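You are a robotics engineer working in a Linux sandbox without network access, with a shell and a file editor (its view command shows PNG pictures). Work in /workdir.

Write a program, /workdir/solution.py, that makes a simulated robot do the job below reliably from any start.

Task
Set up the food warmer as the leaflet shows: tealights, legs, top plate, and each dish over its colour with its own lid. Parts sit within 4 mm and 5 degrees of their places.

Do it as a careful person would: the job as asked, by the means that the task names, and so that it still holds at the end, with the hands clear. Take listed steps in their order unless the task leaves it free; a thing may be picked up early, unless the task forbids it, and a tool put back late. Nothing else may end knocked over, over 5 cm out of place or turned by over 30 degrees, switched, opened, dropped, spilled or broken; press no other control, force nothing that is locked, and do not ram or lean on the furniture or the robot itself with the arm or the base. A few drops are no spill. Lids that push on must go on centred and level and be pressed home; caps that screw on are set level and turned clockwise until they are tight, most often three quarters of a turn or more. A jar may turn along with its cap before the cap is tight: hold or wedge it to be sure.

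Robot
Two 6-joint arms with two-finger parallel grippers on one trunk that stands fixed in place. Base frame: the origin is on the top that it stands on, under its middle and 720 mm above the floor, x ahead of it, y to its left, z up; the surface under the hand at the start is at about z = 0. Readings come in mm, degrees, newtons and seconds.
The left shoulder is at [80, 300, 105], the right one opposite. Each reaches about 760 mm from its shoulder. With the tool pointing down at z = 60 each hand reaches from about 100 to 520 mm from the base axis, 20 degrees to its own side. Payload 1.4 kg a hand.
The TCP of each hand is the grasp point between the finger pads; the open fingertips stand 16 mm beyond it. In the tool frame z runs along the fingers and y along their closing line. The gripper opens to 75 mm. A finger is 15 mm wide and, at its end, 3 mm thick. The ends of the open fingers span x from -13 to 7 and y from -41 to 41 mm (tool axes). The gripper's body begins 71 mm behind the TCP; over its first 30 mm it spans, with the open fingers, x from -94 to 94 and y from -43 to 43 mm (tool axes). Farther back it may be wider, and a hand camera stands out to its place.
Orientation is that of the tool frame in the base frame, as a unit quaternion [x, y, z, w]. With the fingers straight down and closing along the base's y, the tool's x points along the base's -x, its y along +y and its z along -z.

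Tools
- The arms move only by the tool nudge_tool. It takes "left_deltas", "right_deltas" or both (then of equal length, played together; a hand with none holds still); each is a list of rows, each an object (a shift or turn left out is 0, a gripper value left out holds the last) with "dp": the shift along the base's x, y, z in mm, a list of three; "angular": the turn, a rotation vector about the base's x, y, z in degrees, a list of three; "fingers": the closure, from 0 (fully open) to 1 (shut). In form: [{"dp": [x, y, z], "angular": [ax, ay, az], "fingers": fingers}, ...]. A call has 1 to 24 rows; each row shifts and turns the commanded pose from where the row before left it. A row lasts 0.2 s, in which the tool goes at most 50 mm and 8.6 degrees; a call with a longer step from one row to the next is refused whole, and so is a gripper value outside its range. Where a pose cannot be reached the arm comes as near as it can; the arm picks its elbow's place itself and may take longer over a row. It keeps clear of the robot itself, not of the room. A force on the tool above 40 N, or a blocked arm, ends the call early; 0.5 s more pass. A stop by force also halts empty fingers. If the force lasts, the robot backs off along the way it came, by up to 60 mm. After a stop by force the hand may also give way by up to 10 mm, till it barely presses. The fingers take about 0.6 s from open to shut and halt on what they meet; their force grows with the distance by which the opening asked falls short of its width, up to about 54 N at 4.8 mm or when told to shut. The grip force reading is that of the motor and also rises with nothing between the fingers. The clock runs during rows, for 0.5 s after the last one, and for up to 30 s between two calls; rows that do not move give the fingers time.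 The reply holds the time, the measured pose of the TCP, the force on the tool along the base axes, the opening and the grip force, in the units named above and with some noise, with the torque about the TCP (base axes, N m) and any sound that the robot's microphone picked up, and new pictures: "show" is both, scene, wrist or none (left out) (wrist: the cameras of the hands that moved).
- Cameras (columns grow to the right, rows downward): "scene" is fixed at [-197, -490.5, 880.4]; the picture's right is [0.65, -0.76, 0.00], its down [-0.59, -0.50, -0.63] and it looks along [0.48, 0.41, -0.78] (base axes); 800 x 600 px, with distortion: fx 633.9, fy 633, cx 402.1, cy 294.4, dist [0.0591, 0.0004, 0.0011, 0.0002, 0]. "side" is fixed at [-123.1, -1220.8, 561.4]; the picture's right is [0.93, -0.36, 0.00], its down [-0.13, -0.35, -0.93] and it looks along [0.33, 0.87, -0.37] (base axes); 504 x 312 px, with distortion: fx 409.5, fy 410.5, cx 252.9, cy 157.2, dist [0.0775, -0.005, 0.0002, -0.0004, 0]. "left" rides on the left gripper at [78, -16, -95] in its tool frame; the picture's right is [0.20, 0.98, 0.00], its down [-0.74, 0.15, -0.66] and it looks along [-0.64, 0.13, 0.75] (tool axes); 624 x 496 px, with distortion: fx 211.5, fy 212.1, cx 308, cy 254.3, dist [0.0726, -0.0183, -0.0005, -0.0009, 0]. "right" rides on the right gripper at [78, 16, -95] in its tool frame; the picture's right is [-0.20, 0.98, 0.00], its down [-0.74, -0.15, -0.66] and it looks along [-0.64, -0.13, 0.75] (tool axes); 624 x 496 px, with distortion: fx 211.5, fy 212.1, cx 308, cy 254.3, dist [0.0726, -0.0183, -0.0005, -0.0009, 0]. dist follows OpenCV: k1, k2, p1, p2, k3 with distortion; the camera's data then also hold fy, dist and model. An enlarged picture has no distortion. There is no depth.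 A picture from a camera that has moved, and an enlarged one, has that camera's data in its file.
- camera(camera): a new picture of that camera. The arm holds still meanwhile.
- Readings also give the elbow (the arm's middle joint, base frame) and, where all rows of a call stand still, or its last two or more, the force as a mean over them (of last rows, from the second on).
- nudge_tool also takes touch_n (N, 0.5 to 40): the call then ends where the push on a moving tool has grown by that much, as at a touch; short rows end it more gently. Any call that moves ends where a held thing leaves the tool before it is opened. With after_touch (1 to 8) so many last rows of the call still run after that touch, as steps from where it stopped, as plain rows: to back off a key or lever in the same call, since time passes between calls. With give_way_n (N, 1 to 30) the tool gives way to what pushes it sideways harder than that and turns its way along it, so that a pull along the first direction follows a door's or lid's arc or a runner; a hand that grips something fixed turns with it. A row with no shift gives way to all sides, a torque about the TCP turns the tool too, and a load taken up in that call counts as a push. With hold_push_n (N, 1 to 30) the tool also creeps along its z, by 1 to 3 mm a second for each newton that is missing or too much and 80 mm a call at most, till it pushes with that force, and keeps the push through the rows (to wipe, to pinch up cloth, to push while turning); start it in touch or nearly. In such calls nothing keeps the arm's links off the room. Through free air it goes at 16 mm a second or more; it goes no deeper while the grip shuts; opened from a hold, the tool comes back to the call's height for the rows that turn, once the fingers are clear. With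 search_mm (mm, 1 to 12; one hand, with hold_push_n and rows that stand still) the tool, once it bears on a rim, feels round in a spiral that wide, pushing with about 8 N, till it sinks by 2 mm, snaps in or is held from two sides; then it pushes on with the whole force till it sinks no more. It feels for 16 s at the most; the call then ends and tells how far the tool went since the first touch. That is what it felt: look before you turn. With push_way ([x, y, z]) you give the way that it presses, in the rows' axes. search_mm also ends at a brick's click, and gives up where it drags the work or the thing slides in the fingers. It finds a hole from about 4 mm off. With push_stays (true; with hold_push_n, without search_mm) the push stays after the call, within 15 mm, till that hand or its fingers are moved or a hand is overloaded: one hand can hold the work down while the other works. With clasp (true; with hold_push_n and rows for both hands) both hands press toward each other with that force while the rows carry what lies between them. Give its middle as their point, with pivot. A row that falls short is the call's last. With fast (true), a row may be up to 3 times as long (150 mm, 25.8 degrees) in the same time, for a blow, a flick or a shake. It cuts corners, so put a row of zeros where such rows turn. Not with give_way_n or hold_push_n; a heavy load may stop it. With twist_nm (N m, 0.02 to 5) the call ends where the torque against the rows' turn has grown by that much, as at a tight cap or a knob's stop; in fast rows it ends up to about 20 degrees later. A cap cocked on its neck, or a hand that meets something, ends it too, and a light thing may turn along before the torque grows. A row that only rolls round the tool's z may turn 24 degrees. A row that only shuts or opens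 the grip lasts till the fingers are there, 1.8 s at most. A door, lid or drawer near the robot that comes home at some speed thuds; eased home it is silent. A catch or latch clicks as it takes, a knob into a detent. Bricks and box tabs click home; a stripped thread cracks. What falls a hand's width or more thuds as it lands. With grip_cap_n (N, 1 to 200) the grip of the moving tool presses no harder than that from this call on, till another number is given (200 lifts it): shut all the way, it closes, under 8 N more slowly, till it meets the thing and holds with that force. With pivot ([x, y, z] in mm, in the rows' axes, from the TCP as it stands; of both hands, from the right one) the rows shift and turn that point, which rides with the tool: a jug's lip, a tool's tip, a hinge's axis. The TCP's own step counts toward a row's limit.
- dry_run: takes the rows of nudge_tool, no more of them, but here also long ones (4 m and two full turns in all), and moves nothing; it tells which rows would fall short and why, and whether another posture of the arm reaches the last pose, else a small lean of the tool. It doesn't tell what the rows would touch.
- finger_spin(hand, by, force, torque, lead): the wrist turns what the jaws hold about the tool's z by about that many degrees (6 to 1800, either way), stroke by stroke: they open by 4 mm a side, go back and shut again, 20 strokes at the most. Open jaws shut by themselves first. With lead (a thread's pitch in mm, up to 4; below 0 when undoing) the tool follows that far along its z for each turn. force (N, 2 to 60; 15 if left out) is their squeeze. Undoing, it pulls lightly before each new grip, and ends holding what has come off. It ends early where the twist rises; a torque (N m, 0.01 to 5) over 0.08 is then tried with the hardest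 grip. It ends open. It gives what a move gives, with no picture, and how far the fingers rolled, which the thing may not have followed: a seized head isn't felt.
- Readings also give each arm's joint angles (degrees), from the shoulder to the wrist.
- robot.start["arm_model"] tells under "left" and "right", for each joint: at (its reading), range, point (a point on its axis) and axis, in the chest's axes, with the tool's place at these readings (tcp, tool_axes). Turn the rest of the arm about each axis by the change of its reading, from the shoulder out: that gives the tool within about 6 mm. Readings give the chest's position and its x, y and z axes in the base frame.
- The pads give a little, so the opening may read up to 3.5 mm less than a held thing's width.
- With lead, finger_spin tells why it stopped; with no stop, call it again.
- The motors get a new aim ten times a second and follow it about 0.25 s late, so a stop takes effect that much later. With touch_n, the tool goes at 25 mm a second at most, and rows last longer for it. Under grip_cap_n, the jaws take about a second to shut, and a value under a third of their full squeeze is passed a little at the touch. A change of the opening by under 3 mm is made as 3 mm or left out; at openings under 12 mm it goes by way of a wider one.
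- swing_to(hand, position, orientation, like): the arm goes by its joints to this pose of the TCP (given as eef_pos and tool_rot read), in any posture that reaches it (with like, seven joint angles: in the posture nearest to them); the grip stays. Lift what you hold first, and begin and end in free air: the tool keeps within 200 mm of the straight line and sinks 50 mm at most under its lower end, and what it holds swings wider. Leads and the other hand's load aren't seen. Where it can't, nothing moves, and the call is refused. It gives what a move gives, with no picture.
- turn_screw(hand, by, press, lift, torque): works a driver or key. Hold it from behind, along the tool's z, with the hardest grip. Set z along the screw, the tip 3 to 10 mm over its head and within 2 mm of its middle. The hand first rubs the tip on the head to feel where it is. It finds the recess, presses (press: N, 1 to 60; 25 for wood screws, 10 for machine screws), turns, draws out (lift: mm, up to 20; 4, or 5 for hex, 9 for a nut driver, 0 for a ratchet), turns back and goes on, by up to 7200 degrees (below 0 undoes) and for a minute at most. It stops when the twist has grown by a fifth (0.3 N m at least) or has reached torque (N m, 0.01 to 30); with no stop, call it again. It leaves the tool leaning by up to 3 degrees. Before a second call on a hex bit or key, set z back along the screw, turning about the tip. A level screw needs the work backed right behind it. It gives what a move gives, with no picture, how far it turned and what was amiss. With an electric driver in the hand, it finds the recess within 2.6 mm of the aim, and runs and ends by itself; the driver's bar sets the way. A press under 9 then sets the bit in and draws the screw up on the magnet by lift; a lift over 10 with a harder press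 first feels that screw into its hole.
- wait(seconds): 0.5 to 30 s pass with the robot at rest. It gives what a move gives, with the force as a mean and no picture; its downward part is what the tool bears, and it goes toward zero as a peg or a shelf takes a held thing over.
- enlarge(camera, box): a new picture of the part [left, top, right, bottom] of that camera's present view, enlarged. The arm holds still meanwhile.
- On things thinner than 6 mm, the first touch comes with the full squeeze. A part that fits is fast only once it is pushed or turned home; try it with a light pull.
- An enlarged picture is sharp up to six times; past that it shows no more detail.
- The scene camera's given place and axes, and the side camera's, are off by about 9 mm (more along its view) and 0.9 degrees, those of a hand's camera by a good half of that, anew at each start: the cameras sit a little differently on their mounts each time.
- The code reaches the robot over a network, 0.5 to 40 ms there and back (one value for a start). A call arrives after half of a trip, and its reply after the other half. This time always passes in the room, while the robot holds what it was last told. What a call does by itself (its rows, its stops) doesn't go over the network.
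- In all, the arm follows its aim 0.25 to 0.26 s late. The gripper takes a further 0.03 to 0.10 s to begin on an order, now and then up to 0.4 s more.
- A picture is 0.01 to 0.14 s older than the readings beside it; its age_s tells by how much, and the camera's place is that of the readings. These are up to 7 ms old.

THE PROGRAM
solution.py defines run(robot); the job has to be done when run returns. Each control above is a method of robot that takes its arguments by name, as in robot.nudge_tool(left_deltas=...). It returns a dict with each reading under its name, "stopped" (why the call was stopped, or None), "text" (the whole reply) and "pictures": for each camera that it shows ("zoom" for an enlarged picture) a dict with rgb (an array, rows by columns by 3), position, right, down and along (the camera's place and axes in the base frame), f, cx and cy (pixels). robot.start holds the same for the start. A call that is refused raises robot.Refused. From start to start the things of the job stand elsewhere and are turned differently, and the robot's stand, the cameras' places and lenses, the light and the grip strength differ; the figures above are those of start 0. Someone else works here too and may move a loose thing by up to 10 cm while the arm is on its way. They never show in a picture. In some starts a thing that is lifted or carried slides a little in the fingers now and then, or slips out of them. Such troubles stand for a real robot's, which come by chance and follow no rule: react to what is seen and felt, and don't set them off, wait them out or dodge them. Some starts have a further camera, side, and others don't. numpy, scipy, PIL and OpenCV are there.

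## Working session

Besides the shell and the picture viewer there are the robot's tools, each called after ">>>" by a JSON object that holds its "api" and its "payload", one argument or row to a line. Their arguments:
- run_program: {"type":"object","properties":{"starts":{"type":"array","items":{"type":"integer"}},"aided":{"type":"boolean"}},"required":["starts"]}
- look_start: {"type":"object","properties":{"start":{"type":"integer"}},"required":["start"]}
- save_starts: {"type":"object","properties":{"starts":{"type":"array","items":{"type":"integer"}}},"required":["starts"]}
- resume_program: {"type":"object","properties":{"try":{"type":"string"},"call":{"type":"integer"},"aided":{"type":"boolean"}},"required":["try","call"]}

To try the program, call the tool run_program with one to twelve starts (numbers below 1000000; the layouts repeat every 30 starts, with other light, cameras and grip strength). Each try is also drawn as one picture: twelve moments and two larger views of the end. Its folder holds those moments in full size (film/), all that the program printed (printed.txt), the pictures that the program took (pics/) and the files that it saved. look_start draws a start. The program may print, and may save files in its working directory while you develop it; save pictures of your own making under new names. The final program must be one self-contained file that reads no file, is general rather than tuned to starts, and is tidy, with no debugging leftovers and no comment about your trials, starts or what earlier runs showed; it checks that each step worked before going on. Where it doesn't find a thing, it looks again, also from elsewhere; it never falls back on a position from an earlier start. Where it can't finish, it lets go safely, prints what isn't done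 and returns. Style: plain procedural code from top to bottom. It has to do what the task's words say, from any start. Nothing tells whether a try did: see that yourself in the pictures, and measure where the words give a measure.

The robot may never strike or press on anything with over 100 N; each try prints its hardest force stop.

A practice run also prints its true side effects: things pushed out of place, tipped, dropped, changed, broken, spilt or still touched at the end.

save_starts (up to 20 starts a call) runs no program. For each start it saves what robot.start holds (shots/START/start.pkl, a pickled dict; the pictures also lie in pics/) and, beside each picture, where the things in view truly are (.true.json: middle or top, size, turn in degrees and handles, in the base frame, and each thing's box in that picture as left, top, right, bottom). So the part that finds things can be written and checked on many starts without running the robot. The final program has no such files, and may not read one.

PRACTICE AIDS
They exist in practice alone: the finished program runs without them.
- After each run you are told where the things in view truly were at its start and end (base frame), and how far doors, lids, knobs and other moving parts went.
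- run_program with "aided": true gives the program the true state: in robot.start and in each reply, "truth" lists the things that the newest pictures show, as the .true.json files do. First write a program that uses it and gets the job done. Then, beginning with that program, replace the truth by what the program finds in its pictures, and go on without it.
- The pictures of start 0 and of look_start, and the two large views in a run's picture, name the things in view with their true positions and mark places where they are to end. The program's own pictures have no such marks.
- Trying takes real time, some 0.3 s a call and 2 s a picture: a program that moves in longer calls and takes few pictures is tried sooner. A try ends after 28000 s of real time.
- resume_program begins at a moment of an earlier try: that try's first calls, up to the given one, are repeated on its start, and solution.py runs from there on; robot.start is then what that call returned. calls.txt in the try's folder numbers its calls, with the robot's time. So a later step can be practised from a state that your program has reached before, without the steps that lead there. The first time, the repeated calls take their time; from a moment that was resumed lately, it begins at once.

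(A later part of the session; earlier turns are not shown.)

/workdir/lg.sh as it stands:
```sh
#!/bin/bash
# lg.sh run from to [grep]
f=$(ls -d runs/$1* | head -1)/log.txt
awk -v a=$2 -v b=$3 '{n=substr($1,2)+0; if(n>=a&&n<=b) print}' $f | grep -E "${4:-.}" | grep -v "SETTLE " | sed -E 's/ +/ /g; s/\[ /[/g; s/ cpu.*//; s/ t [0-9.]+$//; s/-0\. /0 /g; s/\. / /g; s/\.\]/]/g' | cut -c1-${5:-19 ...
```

```bash
cd /workdir; ./lg.sh 018_start18 21 37 . 230; ./lg.sh 018_start19 33 37 . 230; ls runs/018_start18/ov | head -8
```

```text
[21] locate cam change [-7 1.8 2.8 1.3 -0.3 0.9] [-6.3 2.1 2.8 1.3 -1.2 1 ] board:726/0.84
[21] locate cam change [-7.4 2.9 1.8 1.1 -0.5 0.7] [-6.3 4.2 1.4 1.1 -1.3 0.8] board:595/0.98 base:525/1.00 plate:849/0.79 reddish:255/0.91 yellowdish:265/0.95 greendish:195/0.93 redlid:102/0.84 yellowlid:74/0.81 greenlid:114/0.89
[21] board [323.6 -58.6 8 ] yaw -0.2 tilt 0.0
[21] base [233.3 -188.6 8 ] yaw -0.2 tilt 0.0
[21] plate [398.2 -189.1 20 ] yaw -0.2 tilt 0.0
[21] red dish [214.4 187.4 8 ] yaw -0.0 tilt 0.0
[21] yellow dish [339.6 206.8 8 ] yaw 0.0 tilt 0.0
[21] green dish [264.8 317.1 8 ] yaw 0.0 tilt 0.0
[21] red lid [322.3 -449 8 ] yaw 0.0 tilt 0.0
[21] yellow lid [436.1 -449.3 8 ] yaw -0.0 tilt 0.0
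[21] green lid [208.4 -448.6 8 ] yaw 0.0 tilt 0.0
[21] leg 1 [434.7 216.7 8 ] yaw -90.1 tilt 0.0
[21] leg 2 [434.8 339.5 8 ] yaw -90.2 tilt 0.0
[21] tealight 1 [364.7 326.7 8 ] yaw 0.0 tilt 0.0
[21] tealight 2 [466.1 113.1 8 ] yaw 0.0 tilt 0.0
[21] tealight 3 [466.1 41 8 ] yaw 0.0 tilt 0.0
[21] errors [-0.6 -0.2 -0.2 0.6 1.4 -1.3 -5.5 2.3 -0.6 -0.1 0 0 -0.1 -0.5 0.1] mount [-2.5 -3.3 1.5 -0.4 -0.2 0.3] cast [-0.7 -0.2 -0.2]
[21] errors [-0.4 0.5 -0.1 3.7 1.7 2.4 6.1 -2.3 0.4 0.1 0 0 -0.3 -0.4 -0.1] mount [6.8 -3.3 0.7 -0.1 0.2 -0.1] cast [-0.4 0.4 -0.1]
[21] MOVE_ON tealight 3
[21] PICK tealight 3 left at [465.5 43.7 30.5] lean 16 roll -46
[22] .r n24 cmd [-62.7 -299.9 5.6 -2.4 7.7 -50.9] got [-60.5 -301.6 2.2 -2.1 8.5 -50.8] at [308.5 -382.8 153.4] F [-2.5 1.3 -2.7] op 75.0 g 0.2
[23] .r n11 cmd [-91 -58.8 2.5 1.1 3.3 -22.1] got [-89.8 -58.9 3.7 1.1 3.4 -21.8] at [218.7 -441.7 157.1] F [0.6 -0.2 0.5] op 75.0 g 0.1
[24] .l n3 cmd [0 0 0 0 0 0] got [-0.6 0.3 0.1 0 0.2 0 ] at [257.2 334.5 158 ] F [0 0.2 0 ] op 52.1 g 0.0
[25] .l n24 cmd [170.3 -143.6 -30.6 -5.6 -9.4 -56.6] got [171.3 -141.8 -30.1 -5.8 -10.1 -56 ] at [428.5 192.7 127.9] F [-1.3 0.7 -3 ] op 52.1 g 0.0
[26] .l n14 cmd [45.4 -148.5 -68.7 -5 -4 -31.9] got [45.9 -148 -66.3 -5 -4.3 -31.9] at [474.4 44.7 61.6] F [-2.2 1.2 -0.4] op 52.1 g 0.0
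[27] .l n3 cmd [-0.4 -2.6 -8.6 0.1 0.1 -0.4] got [-0.2 -3.1 -9.7 0.1 0 -0.5] at [474.2 41.6 51.9] F [1.5 -0.6 -0.1] op 52.1 g 0.1
[28] locate cam change [1.7 2.7 -1.8 0.3 0.1 0.4] board:41/0.83 base:5/0.86 plate:51/0.85 tealight2:26/0.87 tealight3:21/0.97
[28] look tealight 3 [465.6 41 8 ] yaw 0.0 tilt 0.0 change [-0.5 0 0 0 0 0 ] TRUE [473.0, 40.0] foot 8.0 yaw -90.0 tilt 0
[29] .l n2 cmd [-2.4 -2.7 -4.2 -0.3 -0.5 -0.3] got [-3.6 -1.7 -9 0 0.2 -0.4] at [470.6 39.9 42.9] F [1.8 -1.4 0.6] op 52.1 g 0.0
[30] .l n2 cmd [1 -0.5 3 0 0 0 ] got [0.9 -0.4 4.2 0 -0.3 -0.1] at [471.5 39.5 47.1] F [-0.6 0.2 -1 ] op 52.1 g 0.0
[30] settled [0.1 -0.1 1.6 -0.4 -0.3 0.2]
[31] .l n4 cmd [0 0 -16.9 -0.4 -0.3 0.2] got [0.4 -0.7 -17.2 -0.4 0.1 0.1] at [471.9 38.8 29.9] F [6.9 -4.1 1 ] op 52.1 g 0.0
[31] settled [-0.4 0.7 0.3 0 -0.3 0.2]
[32] .l n3 cmd [0 0 0 0 0 0] got [-1.1 -0.3 2.2 -0.2 -0.3 0 ] at [470.8 38.5 32.1] F [-1.4 1.2 0.3] op 36.5 g 12.7
[33] .l n5 cmd [-1 -0.4 22.2 -0.2 -0.3 0 ] got [0.2 -0.6 21.7 -0.1 -0.3 0 ] at [471 37.9 53.8] F [-1 -0.5 -0.3] op 36.5 g 13.3
[34] locate cam change [-0.4 0.2 -0.1 0 0 0 ] board:23/0.61 base:8/0.91 plate:62/0.81 tealight2:25/0.84
[34] refit tealight 3 slack 0.7/1.2 support 0.33 change [-1.3 -0.4 0 -0.3 0.4 -0.1]
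[34] refit tealight 3 slack 3.0/1.6 support 0.17 change [-0.4 -1.4 -0.3 0.2 0.5 -0.2]
[34] refit tealight 3 slack 7.0/3.2 support 0.28 change [-1.6 1.9 -2.9 -13.9 -2.1 1.3]
[34] look tealight 3 [465.5 40.6 29.7] yaw -78.1 tilt 0.3 change [-0.4 0.2 0 0 0 0 ] TRUE [471.0, 39.0] foot 30.0 yaw -90.0 tilt 0
[34] !!!! Setback: the tealight 3 has shifted in the fingers.
[34] LAY_DOWN tealight 3
[34] INJECT {'kind': 'tealight', 'side': 'left', 'row': 10, 'open': 0.36}
[35] .l n13 cmd [-121.8 -14.6 55.1 0.1 0.2 7.9] got [-120.8 -15.6 54.4 0.2 0.5 7.8] at [350.2 22.3 108.2] F [6.8 -4.2 1.6] op 47.5 g 0.1
[36] .l n5 cmd [0 0 0 0 0 0] got [-1 0.5 1.4 0.1 -0.3 0 ] at [349.2 22.8 109.6] F [0.4 -0.5 0.3] op 0.0 g 44.7
[37] wait 0.0 75.0 []
[37] !!!! Setback: the tealight 3 slipped out of the left hand.
[37] MOVE_ON tealight 3
[37] SEARCH ['tealight 3']
[33] .l n3 cmd [0 0 0 0 0 0] got [0.1 0.1 1.8 -0.2 -0.1 0.3] at [472.5 38.4 32.8] F [0.5 -0.4 0.3] op 36.7 g 13.4
[34] .l n5 cmd [0.2 0.1 21.8 -0.2 -0.1 0.3] got [-0.7 0.2 17.4 0.3 0 0.2] at [471.8 38.6 50.2] F [-1.4 0.4 -0.9] op 36.5 g 13.9
[35] locate cam change [-0.1 -0.4 -0.2 0 0 0 ] board:29/0.41 base:6/0.88 plate:51/0.84 tealight2:27/0.81
[35] refit tealight 3 slack 0.7/1.2 support 0.19 change [-0.2 0.2 -0.1 0 0.1 0 ]
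[35] refit tealight 3 slack 3.0/1.6 support 0.19 change [-0.4 0.9 -0.4 -0.1 0.1 0.1]
[35] refit tealight 3 slack 7.0/3.3 support 0.50 change [-0.2 3.5 -5.4 -10.9 -4.5 0.6]
[35] look tealight 3 [467.8 37.5 25.3] yaw -77.7 tilt 0.3 change [-0.1 -0.3 -0.1 0 0 -0.1] TRUE [472.0, 40.0] foot 25.0 yaw -90.0 tilt 0
[35] !!!! Setback: the tealight 3 has shifted in the fingers.
[35] LAY_DOWN tealight 3
[36] .l n24 cmd [-233.7 0.8 50.7 -0.3 0.3 15.8] got [-233 0.1 53.5 -0.5 0.3 16.1] at [238.8 38.7 103.7] F [2.7 -0.7 1 ] op 36.5 g 13.0
[37] .l n4 cmd [-26.7 10.6 -0.1 -0.1 0.1 2.1] got [-26.7 10.9 -0.3 -0.2 0.1 1.7] at [212.1 49.6 103.4] F [1.6 -1.2 -0.1] op 36.5 g 12.9
0028_left.jpg
0034_left.jpg
0062_right.jpg
0070_right.jpg
0074_right.jpg
0077_right.jpg
0093_right.jpg
0100_left.jpg
```

```bash
cd /workdir; cat src/2_vision.py
```

```text
# ---------------------------------------------------------------------------------------------------- pictures

def tones(rgb):
    """Brightness and two colour balances, on a scale on which exposure and colour cast only add a constant."""
    logs = np.log(np.asarray(rgb, np.float32) + 12)
    return logs @ np.array([[0.2, 1.2, 0.0], [0.2, -1.2, 1.2], [0.2, 0.0, -1.2]], np.float32)


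TONES = tones([colour for colour, _ in PAINTS.values()])
SPREADS = np.array([spread for _, spread in PAINTS.values()])
SHADOW = 0.3


def camera_of(picture):
    axes = np.array([picture["right"], picture["down"], picture["along"]]).T
    return pose(picture["position"], Rotation.from_matrix(axes).as_matrix())


def lens_of(picture):
    K = np.array([[picture["f"], 0, picture["cx"]], [0, picture.get("fy", picture["f"]), picture["cy"]], [0, 0, 1]])
    return K, np.array(picture.get("dist", np.zeros(5)), float)


def project(lens, points):
    """Pixels of points in the camera's frame; those far outside the view become -1000."""
    K, (k1, k2, p1, p2, _) = lens
    z = np.maximum(points[..., 2], 1e-3)
    x, y = points[..., 0] / z, points[..., 1] / z
    rr = x * x + y * y
    radial = 1 + k1 * rr + k2 * rr * rr
    u = K[0, 0] * (x * radial + 2 * p1 * x * y + p2 * (rr + 2 * x * x)) + K[0, 2]
    v = K[1, 1] * (y * radial + p1 * (rr + 2 * y * y) + 2 * p2 * x * y) + K[1, 2]
    return np.where((rr < 3.2)[..., None], np.stack([u, v], axis=-1), -1000.0)


def rays_of(lens, pixels):
    flat = cv2.undistortPoints(np.asarray(pixels, float).reshape(-1, 1, 2), *lens).reshape(-1, 2)
    return np.c_[flat, np.ones(len(flat))]


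def sample(image, pixels):
    pixels = pixels.astype(np.float32)
    return cv2.remap(image, pixels[..., 0], pixels[..., 1], cv2.INTER_LINEAR)


def likeness(view, paint, shadow=0):
    """How much each pixel looks like the paint of that number, from 0 to 1. It may be darker by the shadow."""
    off = view["tones"] - view["cast"] - TONES[paint]
    off[..., 0] -= np.clip(off[..., 0], -shadow, 0)
    return (1 / (1 + (np.sum((off / SPREADS[paint]) ** 2, axis=-1) / 3) ** 3)).astype(np.float32)


def colour_cast(views):
    """What a camera adds to all tones, judged by the board's wood, the commonest colour of its sort."""
    off = np.vstack([view["tones"][:240:4, ::4].reshape(-1, 3) for view in views]) - TONES[PAINT_ID["wood"]]
    middle = np.zeros(3)
    for width in (2.0, 1.5, 1.0, 1.0, 1.0):
        middle = np.median(off[norm((off - middle) / (0.3, 0.1, 0.14), axis=1) < width], axis=0)
    return middle


def trace(scene, rays):
    """For each ray the depth, the index in the scene and the paint of the first face that it meets."""
    depth = np.full(len(rays), 1e5)
    owner = np.full(len(rays), -1)
    paint = np.full(len(rays), PAINT_ID["table"])
    unit = rays / norm(rays, axis=1, keepdims=True)
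    for index, (shape, T) in enumerate(scene):
        near = np.flatnonzero(norm(np.cross(unit, apply(T, shape["middle"])), axis=1) < shape["radius"])
        corners = apply(T, shape["points"])[shape["faces"]]
        front = np.flatnonzero(np.linalg.det(corners) < -1e-3)
        if len(near) and len(front):
            weights = rays[near].astype(np.float32) @ inv(corners[front]).astype(np.float32).transpose(2, 1, 0)
            closeness = np.where(weights.min(axis=0) >= -1e-9, weights.sum(axis=0), 0)
            reach = 1 / np.maximum(closeness.max(axis=1), 1e-6)
            first = reach < depth[near]
            depth[near[first]], owner[near[first]] = reach[first], index
            paint[near[first]] = shape["paints"][front[closeness.argmax(axis=1)[first]]]
    return depth, owner, paint


def outline(shape, T, focal, spacing=6):
    """Points along the silhouette and the paint borders of a shape at T, their directions and their weights."""
    sight, size = inv(T)[:3, 3] - shape["points"][shape["faces"]].mean(axis=1), norm(shape["normals"], axis=1)
    slant = np.sum(shape["normals"] * sight, axis=1) / size / norm(sight, axis=1)
    facing = slant > 0
    wall = np.abs(shape["normals"][:, 2]) < 0.1 * size
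    mirroring = np.isin(shape["paints"], GLOSSY) & (size > 600) & (slant < np.where(wall, 0.5, 0.22))
    sure = facing & ~np.isin(shape["paints"], UNSURE) & ~mirroring
    a, b = shape["beside"].T
    border = (a == b) | (facing[a] != facing[b]) | (shape["paints"][a] != shape["paints"][b])
    ends = shape["points"][shape["edges"][border & (sure[a] | sure[b])]]
    start, along = ends[:, 0], ends[:, 1] - ends[:, 0]
    length = norm(along, axis=1)
    shares = length * focal / np.maximum(norm(apply(T, start + along / 2), axis=1), 60) / spacing
    counts = np.minimum(np.ceil(shares), 120).astype(int)
    edge = np.repeat(np.arange(len(ends)), counts)
    fraction = (np.arange(len(edge)) - np.repeat(np.cumsum(counts) - counts, counts) + 0.5) / counts[edge]
    return (start[edge] + along[edge] * fraction[:, None], along[edge] / length[edge, None],
            np.minimum(shares / counts, 1)[edge])


def expected_edges(view, scene, count):
    """The edges of the scene's first so many shapes that should show, with the paints on their two sides."""
    height, width = view["rgb"].shape[:2]
    table = []
    for index, (shape, T) in enumerate(scene[:count]):
        local, direction, weight = outline(shape, T, view["lens"][0][0, 0])
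        table.append(np.c_[np.full(len(local), index), weight, apply(T, local), apply(T, local + 0.2 * direction)])
    table = np.vstack(table)
    pixels = project(view["lens"], table[:, 2:5])
    tangents = project(view["lens"], table[:, 5:8]) - pixels
    inside = np.all((pixels > 6) & (pixels < (width - 7, height - 7)), axis=1) & (norm(tangents, axis=1) > 1e-6)
    if not inside.any():
        return None
    table, pixels, tangents = table[inside], pixels[inside], tangents[inside]
    index, depth = table[:, 0].astype(int), table[:, 4]
    normals = tangents[:, ::-1] * (1, -1) / norm(tangents, axis=1, keepdims=True)
    probes = pixels + np.array([-3.0, -0.6, 0.6, 3.0])[:, None, None] * normals
    reach, owner, paint = (a.reshape(4, -1) for a in trace(scene, rays_of(view["lens"], probes)))
    own = (owner[1:3] == index) & (np.abs(reach[1:3] - depth) < 4 + 0.03 * depth)
    clean = own.any(axis=0) & (reach[1:3].min(axis=0) > 0.97 * depth - 4)
    clean &= (paint[0] == paint[1]) & (paint[2] == paint[3]) & ~(paint == PAINT_ID["unknown"]).any(axis=0)
    clean &= norm(TONES[paint[1]] - TONES[paint[2]], axis=1) > 0.15
    flip = ~own[0] | np.isin(paint[1], UNSURE)
    edges = {"index": index, "weight": table[:, 1], "points": table[:, 2:5], "pixels": pixels,
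             "normals": np.where(flip[:, None], -normals, normals),
             "inner": np.where(flip, paint[2], paint[1]), "outer": np.where(flip, paint[1], paint[2])}
    return {key: value[clean] for key, value in edges.items()} if clean.any() else None


def match_edges(view, edges, reach):
    """How far along its normal (pixels, up to its reach) the picture shows each expected edge, and how clearly."""
    widest = np.ceil(reach.max()) + 3
    steps = np.arange(-widest, widest + 0.1, 0.5)
    normals = edges["normals"][:, None]
    line = edges["pixels"][:, None] + steps[:, None] * normals
    colours = sum(sample(view["rgb"], line + side * normals[..., ::-1] * (1, -1)) for side in (-1.2, 0, 1.2)) / 3
    tone = tones(colours) - view["cast"]
    change = tone[:, 8:] - tone[:, :-8]
    expected = TONES[edges["outer"]] - TONES[edges["inner"]]
    size = norm(expected, axis=1, keepdims=True)
    along = np.einsum("nsc,nc->ns", change, expected / size)
    across = norm(change - along[..., None] * (expected / size)[:, None], axis=2)
    any_backdrop = (edges["inner"] == PAINT_ID["finger"])[:, None]
    contrast = np.where(any_backdrop, norm(change, axis=2) / 0.5, (along - 0.4 * across) / size)
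    off_tone = tone[:, :-8] - TONES[edges["inner"]][:, None]
    off_tone[..., 0] -= np.clip(off_tone[..., 0], -SHADOW, 0)
    off_tone = norm(off_tone / SPREADS[edges["inner"]][:, None], axis=2)
    score = contrast / (1 + (off_tone / 3) ** 4)
    peak = (score[:, 1:-1] >= score[:, :-2]) & (score[:, 1:-1] >= score[:, 2:])
    peak &= np.abs(steps[5:-5]) <= reach[:, None] + 0.5
    nearness = np.exp(-0.5 * (steps[5:-5] / (reach[:, None] + 1)) ** 2)
    best = np.argmax(np.where(peak, np.minimum(score[:, 1:-1], 0.8) * nearness, -1), axis=1)
    rows = np.arange(len(best))
    window = colours[rows[:, None], best[:, None] + np.arange(11)]
    jump = window[:, -2:].mean(axis=1) - window[:, :2].mean(axis=1)
    slope = np.einsum("nsc,nc->ns", np.diff(window, axis=1), jump)
    slope = np.maximum(slope - 0.25 * slope.max(axis=1, keepdims=True), 0) + 1e-9
    offset = steps[best + 5] + slope @ (np.arange(10) - 4.5) * 0.5 / slope.sum(axis=1)
    return offset, np.clip((score[rows, best + 1] - 0.15) / 0.3, 0, 1) * peak[rows, best]


def edge_rates(view, edges, camera, pivots):
    """Pixels that each edge moves along its normal for each mm and degree of a step about its pivot."""
    moves = [project(view["lens"], edges["points"] + 0.01 * axis) - edges["pixels"] for axis in np.eye(3)]
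    rates = np.sum(np.array(moves) * edges["normals"], axis=2).T / 0.01 @ camera[:3, :3].T
    return np.c_[rates, np.radians(np.cross(apply(camera, edges["points"]) - pivots, rates))]


def fit(views, doubt, things, reaches):
    """Fits the hands' poses in the views and the things' poses to the pictures.

    doubt is the covariance of the views' poses, and each thing has its own. Returns the poses of the views and
    then the things, their covariance, and for each thing how much of its outline should show and which share of
    that does.
    """
    first = [view.get("expected", view["tool"]) for view in views] + [thing["T"] for thing in things]
    poses = [view["tool"] for view in views] + first[len(views):]
    prior = block_diag(doubt, *[thing["doubt"] for thing in things])
    prior_weight = information = inv(prior)
    shown, support = np.zeros(len(things)), np.zeros(len(things))
    for widest in reaches:
        found = []
        for v, view in enumerate(views):
            camera = poses[v] @ view["mount"]
            scene = [(thing["shape"], inv(camera) @ T) for thing, T in zip(things, poses[len(views):])]
            edges = expected_edges(view, scene + view["in_front"], len(things))
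            if edges is not None:
                rates = np.zeros((len(edges["index"]), len(poses), 6))
                column = len(views) + edges["index"]
                rates[:, v] = -edge_rates(view, edges, camera, poses[v][:3, 3])
                rates[np.arange(len(column)), column] = edge_rates(view, edges, camera, np.array(poses)[column, :3, 3])
                rates = rates.reshape(len(column), -1)
                reach = np.minimum(widest, 2 + 2.5 * np.sqrt(np.sum(rates @ prior * rates, axis=1)))
                found.append((rates, *match_edges(view, edges, reach), reach, edges["weight"], edges["index"]))
        if not found:
            break
        rates, offset, clarity, reach, weight, index = (np.concatenate(column) for column in zip(*found))
        pull = prior_weight @ np.concatenate([gap(a, b) for a, b in zip(first, poses)])
        step = np.zeros(len(prior))
        for shrink in 0.9 * 0.75 ** np.arange(6):
            scale = np.maximum(reach * shrink, 0.9)
            trust = weight * clarity / (1 + ((offset - rates @ step) / scale) ** 2) ** 2 / np.minimum(scale, 2) ** 2
            information = prior_weight + rates.T @ (rates * trust[:, None])
            step = np.linalg.solve(information, pull + rates.T @ (trust * offset))
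        poses = [shifted(T, part) for T, part in zip(poses, step.reshape(-1, 6))]
        matched = (clarity > 0.3) & (np.abs(offset - rates @ step) < 1.3)
        shown = np.bincount(index, weight, len(things))
        support = np.bincount(index, weight * matched, len(things)) / np.maximum(shown, 1e-6)
    return poses, inv(information), shown, support


# ---------------------------------------------------------------------------------------------------- finding things

CELL = 3.0
GROUND = np.stack(np.meshgrid(np.arange(0, 720, CELL), np.arange(-690, 690, CELL), indexing="ij"), axis=-1)

# How far a pose may be off: x, y, z in mm, then the turns about x, y, z in degrees.
FIXED = (0.01,) * 6
SETTLED = (0.3, 0.3, 0.05, 0.02, 0.02, 0.1)
NEAR = (1.5, 1.5, 0.05, 0.02, 0.02, 1)
ROUGH = (8, 8, 0.05, 0.02, 0.02, 5)
ANYWHERE = (40, 40, 0.05, 0.02, 0.02, 10)
RELEASED = (1, 1, 0.7, 1.5, 1.5, 1.5)
ASKEW = (3, 3, 2.5, 3, 3, 3)
TUMBLED = (8, 8, 8, 10, 10, 10)
# The same for a thing between the fingers, about the grasp point and in the tool's axes.
GRIPPED = (1, 1, 0.7, 1.5, 1.5, 1.5)
SLID = (3, 1, 3, 2.5, 5, 3)
SWUNG = (7, 1.5, 7, 5, 15, 6)
# And for the plate that hangs by one handle, about that handle and in the plate's axes.
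HANGING = (5, 2, 3, 7, 4, 4)


def doubt_for(kind, slack):
    """A round thing's turn doesn't show, and a long thing is seldom far off in angle."""
    scale = (1, 1, 1, 1, 1, 0.001) if kind in ROUND else (1, 1, 1, 0.4, 1, 0.4) if kind in FLOORS else 1
    return np.diag(np.maximum(np.multiply(slack, scale), 0.01) ** 2)


def doubt_in_hand(tool, T, slack):
    """The doubt about the pose T of a thing that may have shifted and swung between the fingers."""
    rates = block_diag(tool[:3, :3], tool[:3, :3])
    rates[:3, 3:] = np.radians(np.cross(tool[:3, :3].T, T[:3, 3] - tool[:3, 3])).T
    return rates * np.square(slack) @ rates.T


def new_thing(name, kind, colour=None):
    return {"name": name, "kind": kind, "colour": colour, "shape": shape_of(kind, colour), "T": None,
            "seen": False, "placed": False, "failed_grips": [], "alarms": 0}


def foot_of(thing, T):
    """The height of the thing's lowest point if it is at T."""
    return apply(T, thing["shape"]["points"])[:, 2].min()


def own_paint(thing):
    return PAINT_ID[OWN_PAINT.get(thing["kind"], thing["colour"])]


def ground_map(views, likenesses, z):
    """The likeness that the views give to each cell of the level plane at z. The nearest ones count most."""
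    total, weights = np.full(GROUND.shape[:2], 0.007), np.full(GROUND.shape[:2], 0.05)
    for view, like in zip(views, likenesses):
        points = apply(inv(view["tool"] @ view["mount"]), np.dstack([GROUND, np.full(GROUND.shape[:2], z)]))
        pixels = project(view["lens"], points)
        weight = sample(view["free"], pixels) * (300 / np.maximum(norm(points, axis=-1), 150)) ** 4
        total += weight * sample(like, pixels)
        weights += weight
    return (total / weights).astype(np.float32)


def guesses(views, thing, floor):
    """Poses at which the pictures' colours speak for such a thing standing on a floor that high, best first."""
    kind, template = thing["kind"], TEMPLATES[thing["kind"]]
    likenesses = [likeness(view, own_paint(thing)) for view in views]
    maps = {z: ground_map(views, likenesses, floor + z) for z in {entry[1] for entry in template}}
    yaws = [0] if kind in ROUND else range(-30, 31, 2) if kind == "board" else range(-90, 90, 5)
    half = int((thing["shape"]["radius"] + max(entry[3][1] for entry in template)) / CELL) + 2
    x, y = np.mgrid[-half:half + 1, -half:half + 1] * CELL
    scores = np.zeros((len(yaws),) + GROUND.shape[:2], np.float32)
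    for score, yaw in zip(scores, np.radians(yaws)):
        u, v = x * np.cos(yaw) + y * np.sin(yaw), y * np.cos(yaw) - x * np.sin(yaw)
        for weight, z, (mid_x, mid_y, half_x, half_y), (near, far) in template:
            distance = distance_to_rectangle(u - mid_x, v - mid_y, half_x, half_y)
            band = ((distance >= near) & (distance <= far)).astype(np.float32)
            score += weight / band.sum() * cv2.filter2D(maps[z], -1, band, borderType=cv2.BORDER_CONSTANT)
    best = scores.max(axis=0)
    peaks = np.argwhere((best == cv2.dilate(best, np.ones((9, 9)))) & (best > min(0.2, best.max() / 2)))
    peaks = sorted(map(tuple, peaks), key=lambda peak: -best[peak])
    return [upright(*GROUND[peak], floor, yaws[scores[(slice(None),) + peak].argmax()]) for peak in peaks]


def behind(view, things):
    """The view, with these things hiding whatever lies behind them."""
    to_camera = inv(view["tool"] @ view["mount"])
    return dict(view, in_front=view["in_front"] + [(thing["shape"], to_camera @ thing["T"]) for thing in things])


def refit(views, thing, others, T, doubt):
    """Fits one thing alone, from T on, with the cameras and the other things held still: its support and pose."""
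    steady = [dict(behind(view, others), expected=view["tool"]) for view in views]
    reaches = (24, 16) * int(doubt[2, 2] > 20) + (12, 8, 5, 3, 2)
    poses, _, shown, support = fit(steady, np.eye(6 * len(views)) * 0.002, [dict(thing, T=T, doubt=doubt)], reaches)
    return support[0] if shown[0] > 5 else 0, poses[-1]


def near_board(things, places):
    """Which places lie on the board or on the table around it, short of the leaflet."""
    near = np.ones(np.shape(places)[:-1], bool)
    for T in [thing["T"] for thing in things if thing["kind"] == "board"]:
        u, v = np.moveaxis((places - T[:2, 3]) @ T[:2, :2], -1, 0)
        near &= (distance_to_rectangle(u, v, *BOARD_HALF) < 120) & (u < BOARD_HALF[0] + 25)
    return near


def find(views, thing, others, floor):
    """Looks all over the views for the thing standing on a floor that high: its support and pose."""
    tries = [(0, None)]
    for T in guesses(views, thing, floor):
        taken = any(other["kind"] == thing["kind"] and other["colour"] == thing["colour"] and
                    norm(other["T"][:2, 3] - T[:2, 3]) < 28 for other in others)
        if near_board(others, T[:2, 3]) and not taken and len(tries) < 4 and tries[-1][0] < 0.7:
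            tries.append(refit(views, thing, others, T, doubt_for(thing["kind"], ROUGH)))
    return max(tries, key=lambda entry: entry[0])


def unexplained(view, paint, others):
    """For each pixel how much more it is like that paint than like what should show there, and the depth of that."""
    height, width = view["free"].shape
    grid = np.dstack(np.meshgrid(np.arange(1.5, width + 2, 4), np.arange(1.5, height + 2, 4)))
    camera, rays = view["tool"] @ view["mount"], rays_of(view["lens"], grid)
    depth, _, paints = trace(behind(view, others)["in_front"], rays)
    ways = rays @ camera[:3, :3].T
    near = near_board(others, camera[:2, 3] + ways[:, :2] * camera[2, 3] / np.maximum(-ways[:, 2:], 1e-3))
    depth, paints, near = (layer.reshape(grid.shape[:2]).repeat(4, axis=0).repeat(4, axis=1)[:height, :width]
                           for layer in (depth, paints, near))
    evidence = likeness(view, paint) - np.maximum(likeness(view, paints, 1.6 * SHADOW), 0.3)
    evidence = cv2.GaussianBlur(evidence.clip(-0.2, near), (0, 0), 1.2) * view["free"]
    return np.dstack([evidence, cv2.dilate(depth, np.ones((9, 9)))]).astype(np.float32)


def coverage(views, evidence, skin, poses):
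    """For each pose, how well the points of a part's skin that would show fall on pixels that speak for it."""
    total = 0
    for view, layers in zip(views, evidence):
        local = inv(view["tool"] @ view["mount"]) @ poses
        points = apply(local, skin[0])
        distance = norm(points, axis=-1)
        facing = np.sum(points * (points - apply(local, skin[0] + skin[1])), axis=-1) / distance / (distance + 200)
        speaks, depth = np.moveaxis(sample(layers, project(view["lens"], points)), -1, 0)
        total = total + np.sum(speaks * np.maximum(facing, 0) * (points[..., 2] < depth + 3), axis=1)
    return total


def wild_guesses(views, thing, others):
    """Poses at which the pictures' colours speak for such a thing lying in any way, found by hill climbing."""
    shape, paint = thing["shape"], own_paint(thing)
    chance = np.random.default_rng(0)
    area = np.cumsum(norm(shape["normals"], axis=1) * (shape["paints"] == paint))
    faces = np.searchsorted(area, (np.arange(80) + 0.5) / 80 * area[-1])
    points = np.einsum("nk,nkc->nc", chance.dirichlet((1, 1, 1), 80), shape["points"][shape["faces"][faces]])
    middle = points.mean(axis=0)
    skin = points - middle, shape["normals"][faces] / norm(shape["normals"][faces], axis=1, keepdims=True)
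    evidence = [unexplained(view, paint, others) for view in views]
    heights = np.arange(15, 140, 15)
    maps = np.array([cv2.GaussianBlur(ground_map(views, [layers[..., 0].clip(0) for layers in evidence], z), (0, 0),
                                      shape["radius"] / 3 / CELL) for z in heights])
    best = maps.max(axis=0) * near_board(others, GROUND)
    peaks = np.argwhere((best == cv2.dilate(best, np.ones((13, 13)))) & (best >= best.max() / 3))
    peaks = peaks[np.argsort(-best[tuple(peaks.T)])[:6]].repeat(80, axis=0)
    levels = heights[maps[:, peaks[:, 0], peaks[:, 1]].argmax(axis=0)]
    poses = pose(np.c_[GROUND[tuple(peaks.T)], levels], Rotation.random(len(peaks), chance).as_matrix())
    for count, stride in zip(np.geomspace(240, 12, 24).astype(int), np.geomspace(1, 0.07, 24)):
        steps = chance.normal(size=(480 // len(poses) + 2, len(poses), 6)) * stride * (12, 12, 12, 25, 25, 25)
        steps[0] = 0
        trials = shifted(poses, steps)
        scores = coverage(views, evidence, skin, trials.reshape(-1, 4, 4)).reshape(steps.shape[:2])
        kept = np.argsort(-scores.max(axis=0))[:count]
        poses = trials[scores.argmax(axis=0)[kept], kept]
    distinct = []
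    for T in poses:
        if all(norm(T[:3, 3] - other[:3, 3]) > 15 or abs(T[:3, 2] @ other[:3, 2]) < 0.9 for other in distinct):
            distinct.append(T)
    either_way_up = [T @ pose(rotation=turn((flip, 0, 0))) @ pose(-middle) for T in distinct[:3] for flip in (0, 180)]
    return [T for T in either_way_up if tilt_of(T) < 130]


def read_marks(views, base):
    """Turns the base's frame so that its marks lie at -x, and notes their colours bay by bay."""
    height = base["T"][2, 3] + BASE_TOP
    maps = {colour: ground_map(views, [likeness(view, PAINT_ID[colour]) for view in views], height)
            for colour in COLOURS}
    for T in (base["T"], base["T"] @ upright(0, 0, 0, 180)):
        marks = []
        for y in BAYS:
            points = apply(T, [(MARK_X + dx, y + dy, 0) for dx in (-2, 0, 2) for dy in range(-18, 19, 4)])
            cells = (points[None, :, :2] - GROUND[0, 0])[..., ::-1] / CELL
            marks += [colour for colour in COLOURS if sample(maps[colour], cells).mean() > 0.3]
        if sorted(marks) == sorted(COLOURS):
            base.update(T=T, colour=marks, shape=shape_of("base", marks))
            return True
    return False
```

```bash
cd /workdir; cat src/1_models.py; cat crops.py
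```

```text
"""Sets up the food warmer: tealights, legs, top plate, dishes, lids.

The outlines of the known parts are fitted to the hand cameras' pictures. That tells where the parts are and
where the hands truly are, and the difference from the motors' readings is learnt on the way. Lengths are in mm,
angles in degrees, and a pose is a 4 x 4 matrix in the base frame.
"""
from itertools import product

import cv2
import numpy as np
from numpy.linalg import inv, norm
from scipy.linalg import block_diag
from scipy.spatial import Delaunay
from scipy.spatial.transform import Rotation

SIDES = ("left", "right")
COLOURS = ("red", "yellow", "green")


# ---------------------------------------------------------------------------------------------------- poses

def pose(position=(0, 0, 0), rotation=np.eye(3)):
    T = np.zeros(np.broadcast_shapes(np.shape(position)[:-1], np.shape(rotation)[:-2]) + (4, 4))
    T[..., :3, :3], T[..., :3, 3], T[..., 3, 3] = rotation, position, 1
    return T


def turn(degrees):
    degrees = np.asarray(degrees, float)
    return Rotation.from_rotvec(degrees.reshape(-1, 3), degrees=True).as_matrix().reshape(degrees.shape + (3,))


def upright(x, y, z, yaw=0.0):
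    return pose((x, y, z), turn((0, 0, yaw)))


def yaw_of(T):
    return np.degrees(np.arctan2(T[1, 0], T[0, 0]))


def levelled(T):
    return upright(*T[:3, 3], yaw_of(T))


def tilt_of(T):
    return np.degrees(np.arccos(np.clip(T[2, 2], -1, 1)))


def apply(T, points):
    if T.ndim > 2:
        return np.asarray(points, float) @ T[..., :3, :3].swapaxes(-1, -2) + T[..., None, :3, 3]
    return np.asarray(points, float) @ T[:3, :3].T + T[:3, 3]


def shifted(T, step):
    """T moved by step[:3] and turned about its own origin by step[3:], both in base axes."""
    step = np.asarray(step, float)
    return pose(T[..., :3, 3] + step[..., :3], turn(step[..., 3:]) @ T[..., :3, :3])


def raised(T, height):
    return pose(np.multiply.outer(height, (0, 0, 1))) @ T


def spun(angles):
    return pose(rotation=turn(np.multiply.outer(angles, (0, 0, 1))))


def gap(goal, T):
    """The step that takes T to goal."""
    rotation = Rotation.from_matrix(goal[:3, :3] @ T[:3, :3].T)
    return np.r_[goal[:3, 3] - T[:3, 3], rotation.as_rotvec(degrees=True)]


# ---------------------------------------------------------------------------------------------------- meshes

# For each paint its usual colour, and how far its brightness and its two colour balances stray from that.
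PAINTS = {
    "table": ((160, 146, 136), (0.25, 0.08, 0.10)), "wood": ((155, 119, 77), (0.22, 0.07, 0.11)),
    "black": ((47, 41, 37), (0.28, 0.12, 0.16)), "steel": ((127, 111, 92), (0.20, 0.07, 0.09)),
    "walnut": ((78, 46, 25), (0.22, 0.14, 0.22)), "brass": ((125, 84, 22), (0.25, 0.14, 0.35)),
    "wax": ((190, 170, 143), (0.17, 0.07, 0.11)), "glaze": ((132, 119, 102), (0.30, 0.10, 0.16)),
    "red": ((145, 47, 36), (0.28, 0.42, 0.20)), "yellow": ((180, 130, 30), (0.25, 0.12, 0.45)),
    "green": ((56, 95, 45), (0.28, 0.28, 0.25)), "finger": ((52, 47, 44), (0.28, 0.12, 0.16)),
    "foil": ((110, 88, 62), (1, 1, 1)), "unknown": ((128, 128, 128), (1, 1, 1)),
}
PAINT_ID = {name: i for i, name in enumerate(PAINTS)}
UNSURE = [PAINT_ID["foil"], PAINT_ID["unknown"]]
GLOSSY = [PAINT_ID["black"], PAINT_ID["walnut"], PAINT_ID["steel"]]


def circle(radius, z, centre=(0, 0), n=36):
    angles = np.arange(n) * 2 * np.pi / n
    radius *= 1 + (np.pi / n) ** 2 / 3
    return np.c_[centre[0] + radius * np.cos(angles), centre[1] + radius * np.sin(angles), np.full(n, z)]


def rectangle(x0, x1, y0, y1, z):
    return np.array([(x0, y0, z), (x1, y0, z), (x1, y1, z), (x0, y1, z)], float)


def loft(rings, paints):
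    """A skin over anticlockwise rings of points, listed from the bottom up, as points, faces and their paints."""
    n = len(rings[0])
    faces, face_paints = [], []
    for level in range(len(rings) - 1):
        for i in range(n):
            a, b = level * n + i, level * n + (i + 1) % n
            faces += [(a, b, b + n), (a, b + n, a + n)]
            face_paints += [PAINT_ID[paints if isinstance(paints, str) else paints[level]]] * 2
    return np.vstack(rings), np.array(faces), np.array(face_paints)


def lathe(profile, paints, centre=(0, 0), n=36):
    return loft([circle(radius, z, centre, n) for radius, z in profile], paints)


def solid(rings, paint):
    bottom, top = (np.tile(rings[i].mean(axis=0), (len(rings[i]), 1)) for i in (0, -1))
    return loft([bottom] + rings + [top], paint)


def box(x0, x1, y0, y1, z0, z1, paint):
    return solid([rectangle(x0, x1, y0, y1, z) for z in (z0, z1)], paint)


def sheet(border, holes, paint):
    """A flat piece with round holes."""
    points = np.vstack([border] + holes)
    faces = Delaunay(points[:, :2]).simplices
    ring_of = np.concatenate([np.full(len(ring), i) for i, ring in enumerate([border] + holes)])[faces]
    faces = faces[(ring_of.min(axis=1) == 0) | (ring_of.min(axis=1) != ring_of.max(axis=1))]
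    return points, faces, np.full(len(faces), PAINT_ID[paint])


def mesh(*pieces):
    """Joins pieces into one shape that knows its edges and the faces beside each."""
    offsets = np.cumsum([0] + [len(piece[0]) for piece in pieces])
    points, merged = np.unique(np.vstack([piece[0] for piece in pieces]).round(4) + 0.0, axis=0, return_inverse=True)
    faces = merged.ravel()[np.vstack([piece[1] + offset for piece, offset in zip(pieces, offsets)])]
    normals = np.cross(points[faces[:, 1]] - points[faces[:, 0]], points[faces[:, 2]] - points[faces[:, 0]])
    real = norm(normals, axis=1) > 1e-6
    beside = {}
    for i, face in enumerate(faces[real]):
        for k in range(3):
            beside.setdefault(tuple(sorted((face[k], face[k - 1]))), []).append(i)
    middle = (points.min(axis=0) + points.max(axis=0)) / 2
    return {"points": points, "faces": faces[real], "normals": normals[real],
            "paints": np.concatenate([piece[2] for piece in pieces])[real],
            "edges": np.array(list(beside)), "beside": np.array([(pair[0], pair[-1]) for pair in beside.values()]),
            "middle": middle, "radius": norm(points - middle, axis=1).max()}


# ---------------------------------------------------------------------------------------------------- the kit
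# A part's own frame has its origin under its middle. Board, base and plate are long along y, a leg along x.

BOARD_TOP = 8.0
BOARD_HALF = (165, 460)
BASE_TOP = 14.0
BAYS = (98, 0, -98)
SLOTS = (158, -158)
MARK_X = -50
LEG_HEIGHT = 75.0
PLATE_THICKNESS = 4.0
PLATE_RAILS = 12.0
HANDLES = (172, -172)
HANDLE_HEIGHT = 35.0
DISH_UNDER_RIM = 34.0
DISH_HEIGHT = 38.0
LID_SKIRT = 8.0
LEAFLET_LEAN = 24.0


def shape_of(kind, colour=None):
    """The mesh of a part. For the base, colour lists the marks of its bays."""
    if kind == "board":
        return mesh(box(-164.7, 164.7, -459.6, 459.6, -BOARD_TOP, 0, "wood"))
    if kind == "base":
        marks = [sheet(rectangle(MARK_X - 5, MARK_X + 5, y - 25, y + 25, BASE_TOP + 0.3), [], paint)
                 for y, paint in zip(BAYS, colour or ())]
        slots = [box(-50, 50, y - 11.5, y + 11.5, BASE_TOP, 26, "black") for y in SLOTS]
        return mesh(box(-59.5, 59.5, -179.6, 179.6, 0, BASE_TOP, "black"), *marks, *slots)
    if kind == "plate":
        top = PLATE_THICKNESS + 0.2
        holes = [circle(39, top, (0, y)) for y in BAYS]
        holes += [circle(4.4, top, (x, y), 8) for x in (-36, 36) for y in SLOTS]
        handles = [box(x0, x1, y - 4.5, y + 4.5, z0, z1, "unknown") for y in HANDLES
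                   for x0, x1, z0, z1 in ((-33, 33, 30, 40), (-33, -24, 4, 29), (24, 33, 4, 29))]
        return mesh(sheet(rectangle(-56, 56, -180, 180, top), holes, "steel"), *handles)
    if kind == "dish":
        profile = [(0, 0), (32.5, 0), (37.5, 34), (45.9, 34), (45.9, 38), (34.8, 38.3), (30, 3), (0, 3)]
        return mesh(lathe(profile, ["foil", "foil", colour, colour, colour, "glaze", "glaze"]))
    if kind == "lid":
        profile = [(0, 0), (32, 0), (33, 8), (41.8, 8), (41.8, 10.4), (24, 16), (5, 19), (5, 30), (10.5, 32.5),
                   (10.5, 39.5), (7, 42), (0, 42)]
        return mesh(lathe(profile, [colour] * 6 + ["foil"] + ["black"] * 4, n=32))
    if kind == "tealight":
        return mesh(lathe([(0, 0), (19, 0), (18.5, 16.5), (0, 16.5)], ["foil", "foil", "wax"], n=24))
    pins = [lathe([(3.3, LEG_HEIGHT), (3.3, 87.5), (1.5, 89.6), (0, 89.6)], "brass", (x, 0), 8) for x in (-36, 36)]
    return mesh(box(-45, 45, -7, 7, 0, LEG_HEIGHT + 0.2, "walnut"), *pins)


# The room that a part takes, as upright blocks: x, y, half length, half width, rounding, bottom, top.
# The first block of the board, the base and the plate is a floor that the fingertips may come down to.
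BLOCKS = {
    "board": [(0, 0, 2000, 2000, 0, -60, PLATE_RAILS)],
    "base": [(0, 0, 60, 180, 0, 0, BASE_TOP)] + [(0, y, 50, 12, 0, 0, 26) for y in SLOTS],
    "plate": [(0, 0, 56, 180, 0, 0, PLATE_THICKNESS)] + [(0, y, 33, 5, 0, 0, 40) for y in HANDLES],
    "dish": [(0, 0, 0, 0, 46, 0, DISH_HEIGHT)],
    "lid": [(0, 0, 0, 0, 42, 0, 17), (0, 0, 0, 0, 11, 0, 42)],
    "tealight": [(0, 0, 0, 0, 19, 0, 20)],
    "leg": [(0, 0, 45, 7, 0, 0, LEG_HEIGHT)] + [(x, 0, 0, 0, 5, 0, 90) for x in (-36, 36)],
}
FLOORS = ("board", "base", "plate")
ROUND = ("dish", "lid", "tealight")

# Where a part's own paint should (weight > 0) and shouldn't show: weight, height, a rectangle (x, y, half length,
# half width) and the band of distances from that rectangle's border.
TEMPLATES = {
    "board": [(1, 0, (0, 0, *BOARD_HALF), (-30, 0)), (-2.5, 0, (0, 0, *BOARD_HALF), (8, 90))],
    "base": [(1, 14, (0, 0, 60, 180), (-60, -3)), (-1, 14, (0, 0, 60, 180), (6, 22))],
    "plate": [(1, 4, (0, 0, 56, 180), (-15, -2)), (-0.55, 4, (0, 0, 56, 180), (3, 15))]
             + [(-0.15, 4, (0, y, 0, 0), (0, 35)) for y in BAYS],
    "dish": [(1, 38, (0, 0, 0, 0), (36, 45)), (-0.7, 38, (0, 0, 0, 0), (0, 31)), (-0.3, 38, (0, 0, 0, 0), (50, 58))],
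    "lid": [(1, 12, (0, 0, 0, 0), (20, 40)), (-1, 12, (0, 0, 0, 0), (46, 54))],
    "tealight": [(1, 16, (0, 0, 0, 0), (0, 16)), (-1, 16, (0, 0, 0, 0), (22, 28))],
    "leg": [(1 / 3, z, (0, 0, 42, 4), (-5, 1)) for z in (20, 45, 72)] + [(-0.4, 95, (0, 0, 25, 4), (-5, 1))]
           + [(-0.3, 72, (x, 0, 0, 0), (0, 5)) for x in (-55, 55)],
}
OWN_PAINT = {"board": "wood", "base": "black", "plate": "steel", "tealight": "wax", "leg": "walnut"}

# A finger's cross sections in the tool frame: z, from x, to x, and from y, to y beyond its pad.
FINGER = [(-58, -45, 5.5, 3.6, 27.3), (-45, -42, 5.7, 2.8, 21.8), (-25, -40, 6, 1.6, 12.9),
          (-6, -24, 5, 0.1, 6.8), (10, -11.8, 6, 0, 3.7), (16, -5.2, 5.7, 0, 2.5)]
FINGERTIP = 16.0
FULL_OPENING = 75.0


def gripper_shape(opening):
    fingers = [solid([rectangle(x0, x1, *sorted((way * (opening / 2 + y0), way * (opening / 2 + y1))), z)
                      for z, x0, x1, y0, y1 in FINGER], "finger") for way in (1, -1)]
    return mesh(*fingers, box(-100, 12, -68, 68, -150, -54, "unknown"))


def distance_to_rectangle(x, y, half_x, half_y):
    x, y = np.abs(x) - half_x, np.abs(y) - half_y
    return np.hypot(np.maximum(x, 0), np.maximum(y, 0)) + np.minimum(np.maximum(x, y), 0)


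import sys,cv2,glob,numpy as np
run=sys.argv[1];box=[int(v) for v in sys.argv[2].split(',')];cols=int(sys.argv[3]);ims=[]
for n in sys.argv[4:]:
    f=glob.glob(f'runs/{run}/ov/{int(n):04d}_*.jpg')[0];im=cv2.imread(f)[box[1]:box[3],box[0]:box[2]].copy()
    cv2.putText(im,n,(5,25),0,0.8,(0,255,255),2);ims.append(im)
while len(ims)%cols: ims.append(np.zeros_like(ims[0]))
im=np.vstack([np.hstack(ims[i:i+cols]) for i in range(0,len(ims),cols)])
k=min(1,1500/im.shape[1]);cv2.imwrite('tmp/c.png',cv2.resize(im,None,fx=k,fy=k,interpolation=cv2.INTER_AREA))
```

```bash
cd /workdir; python3 - <<'E'
import cv2, numpy as np
a=cv2.imread('runs/018_start18/ov/0034_left.jpg'); b=cv2.imread('runs/018_start19/ov/0035_left.jpg')
c=np.hstack([a[300:800,350:900],b[300:800,350:900]]); cv2.imwrite('tmp/c.png',c)
E
```

```text
(no output)
```

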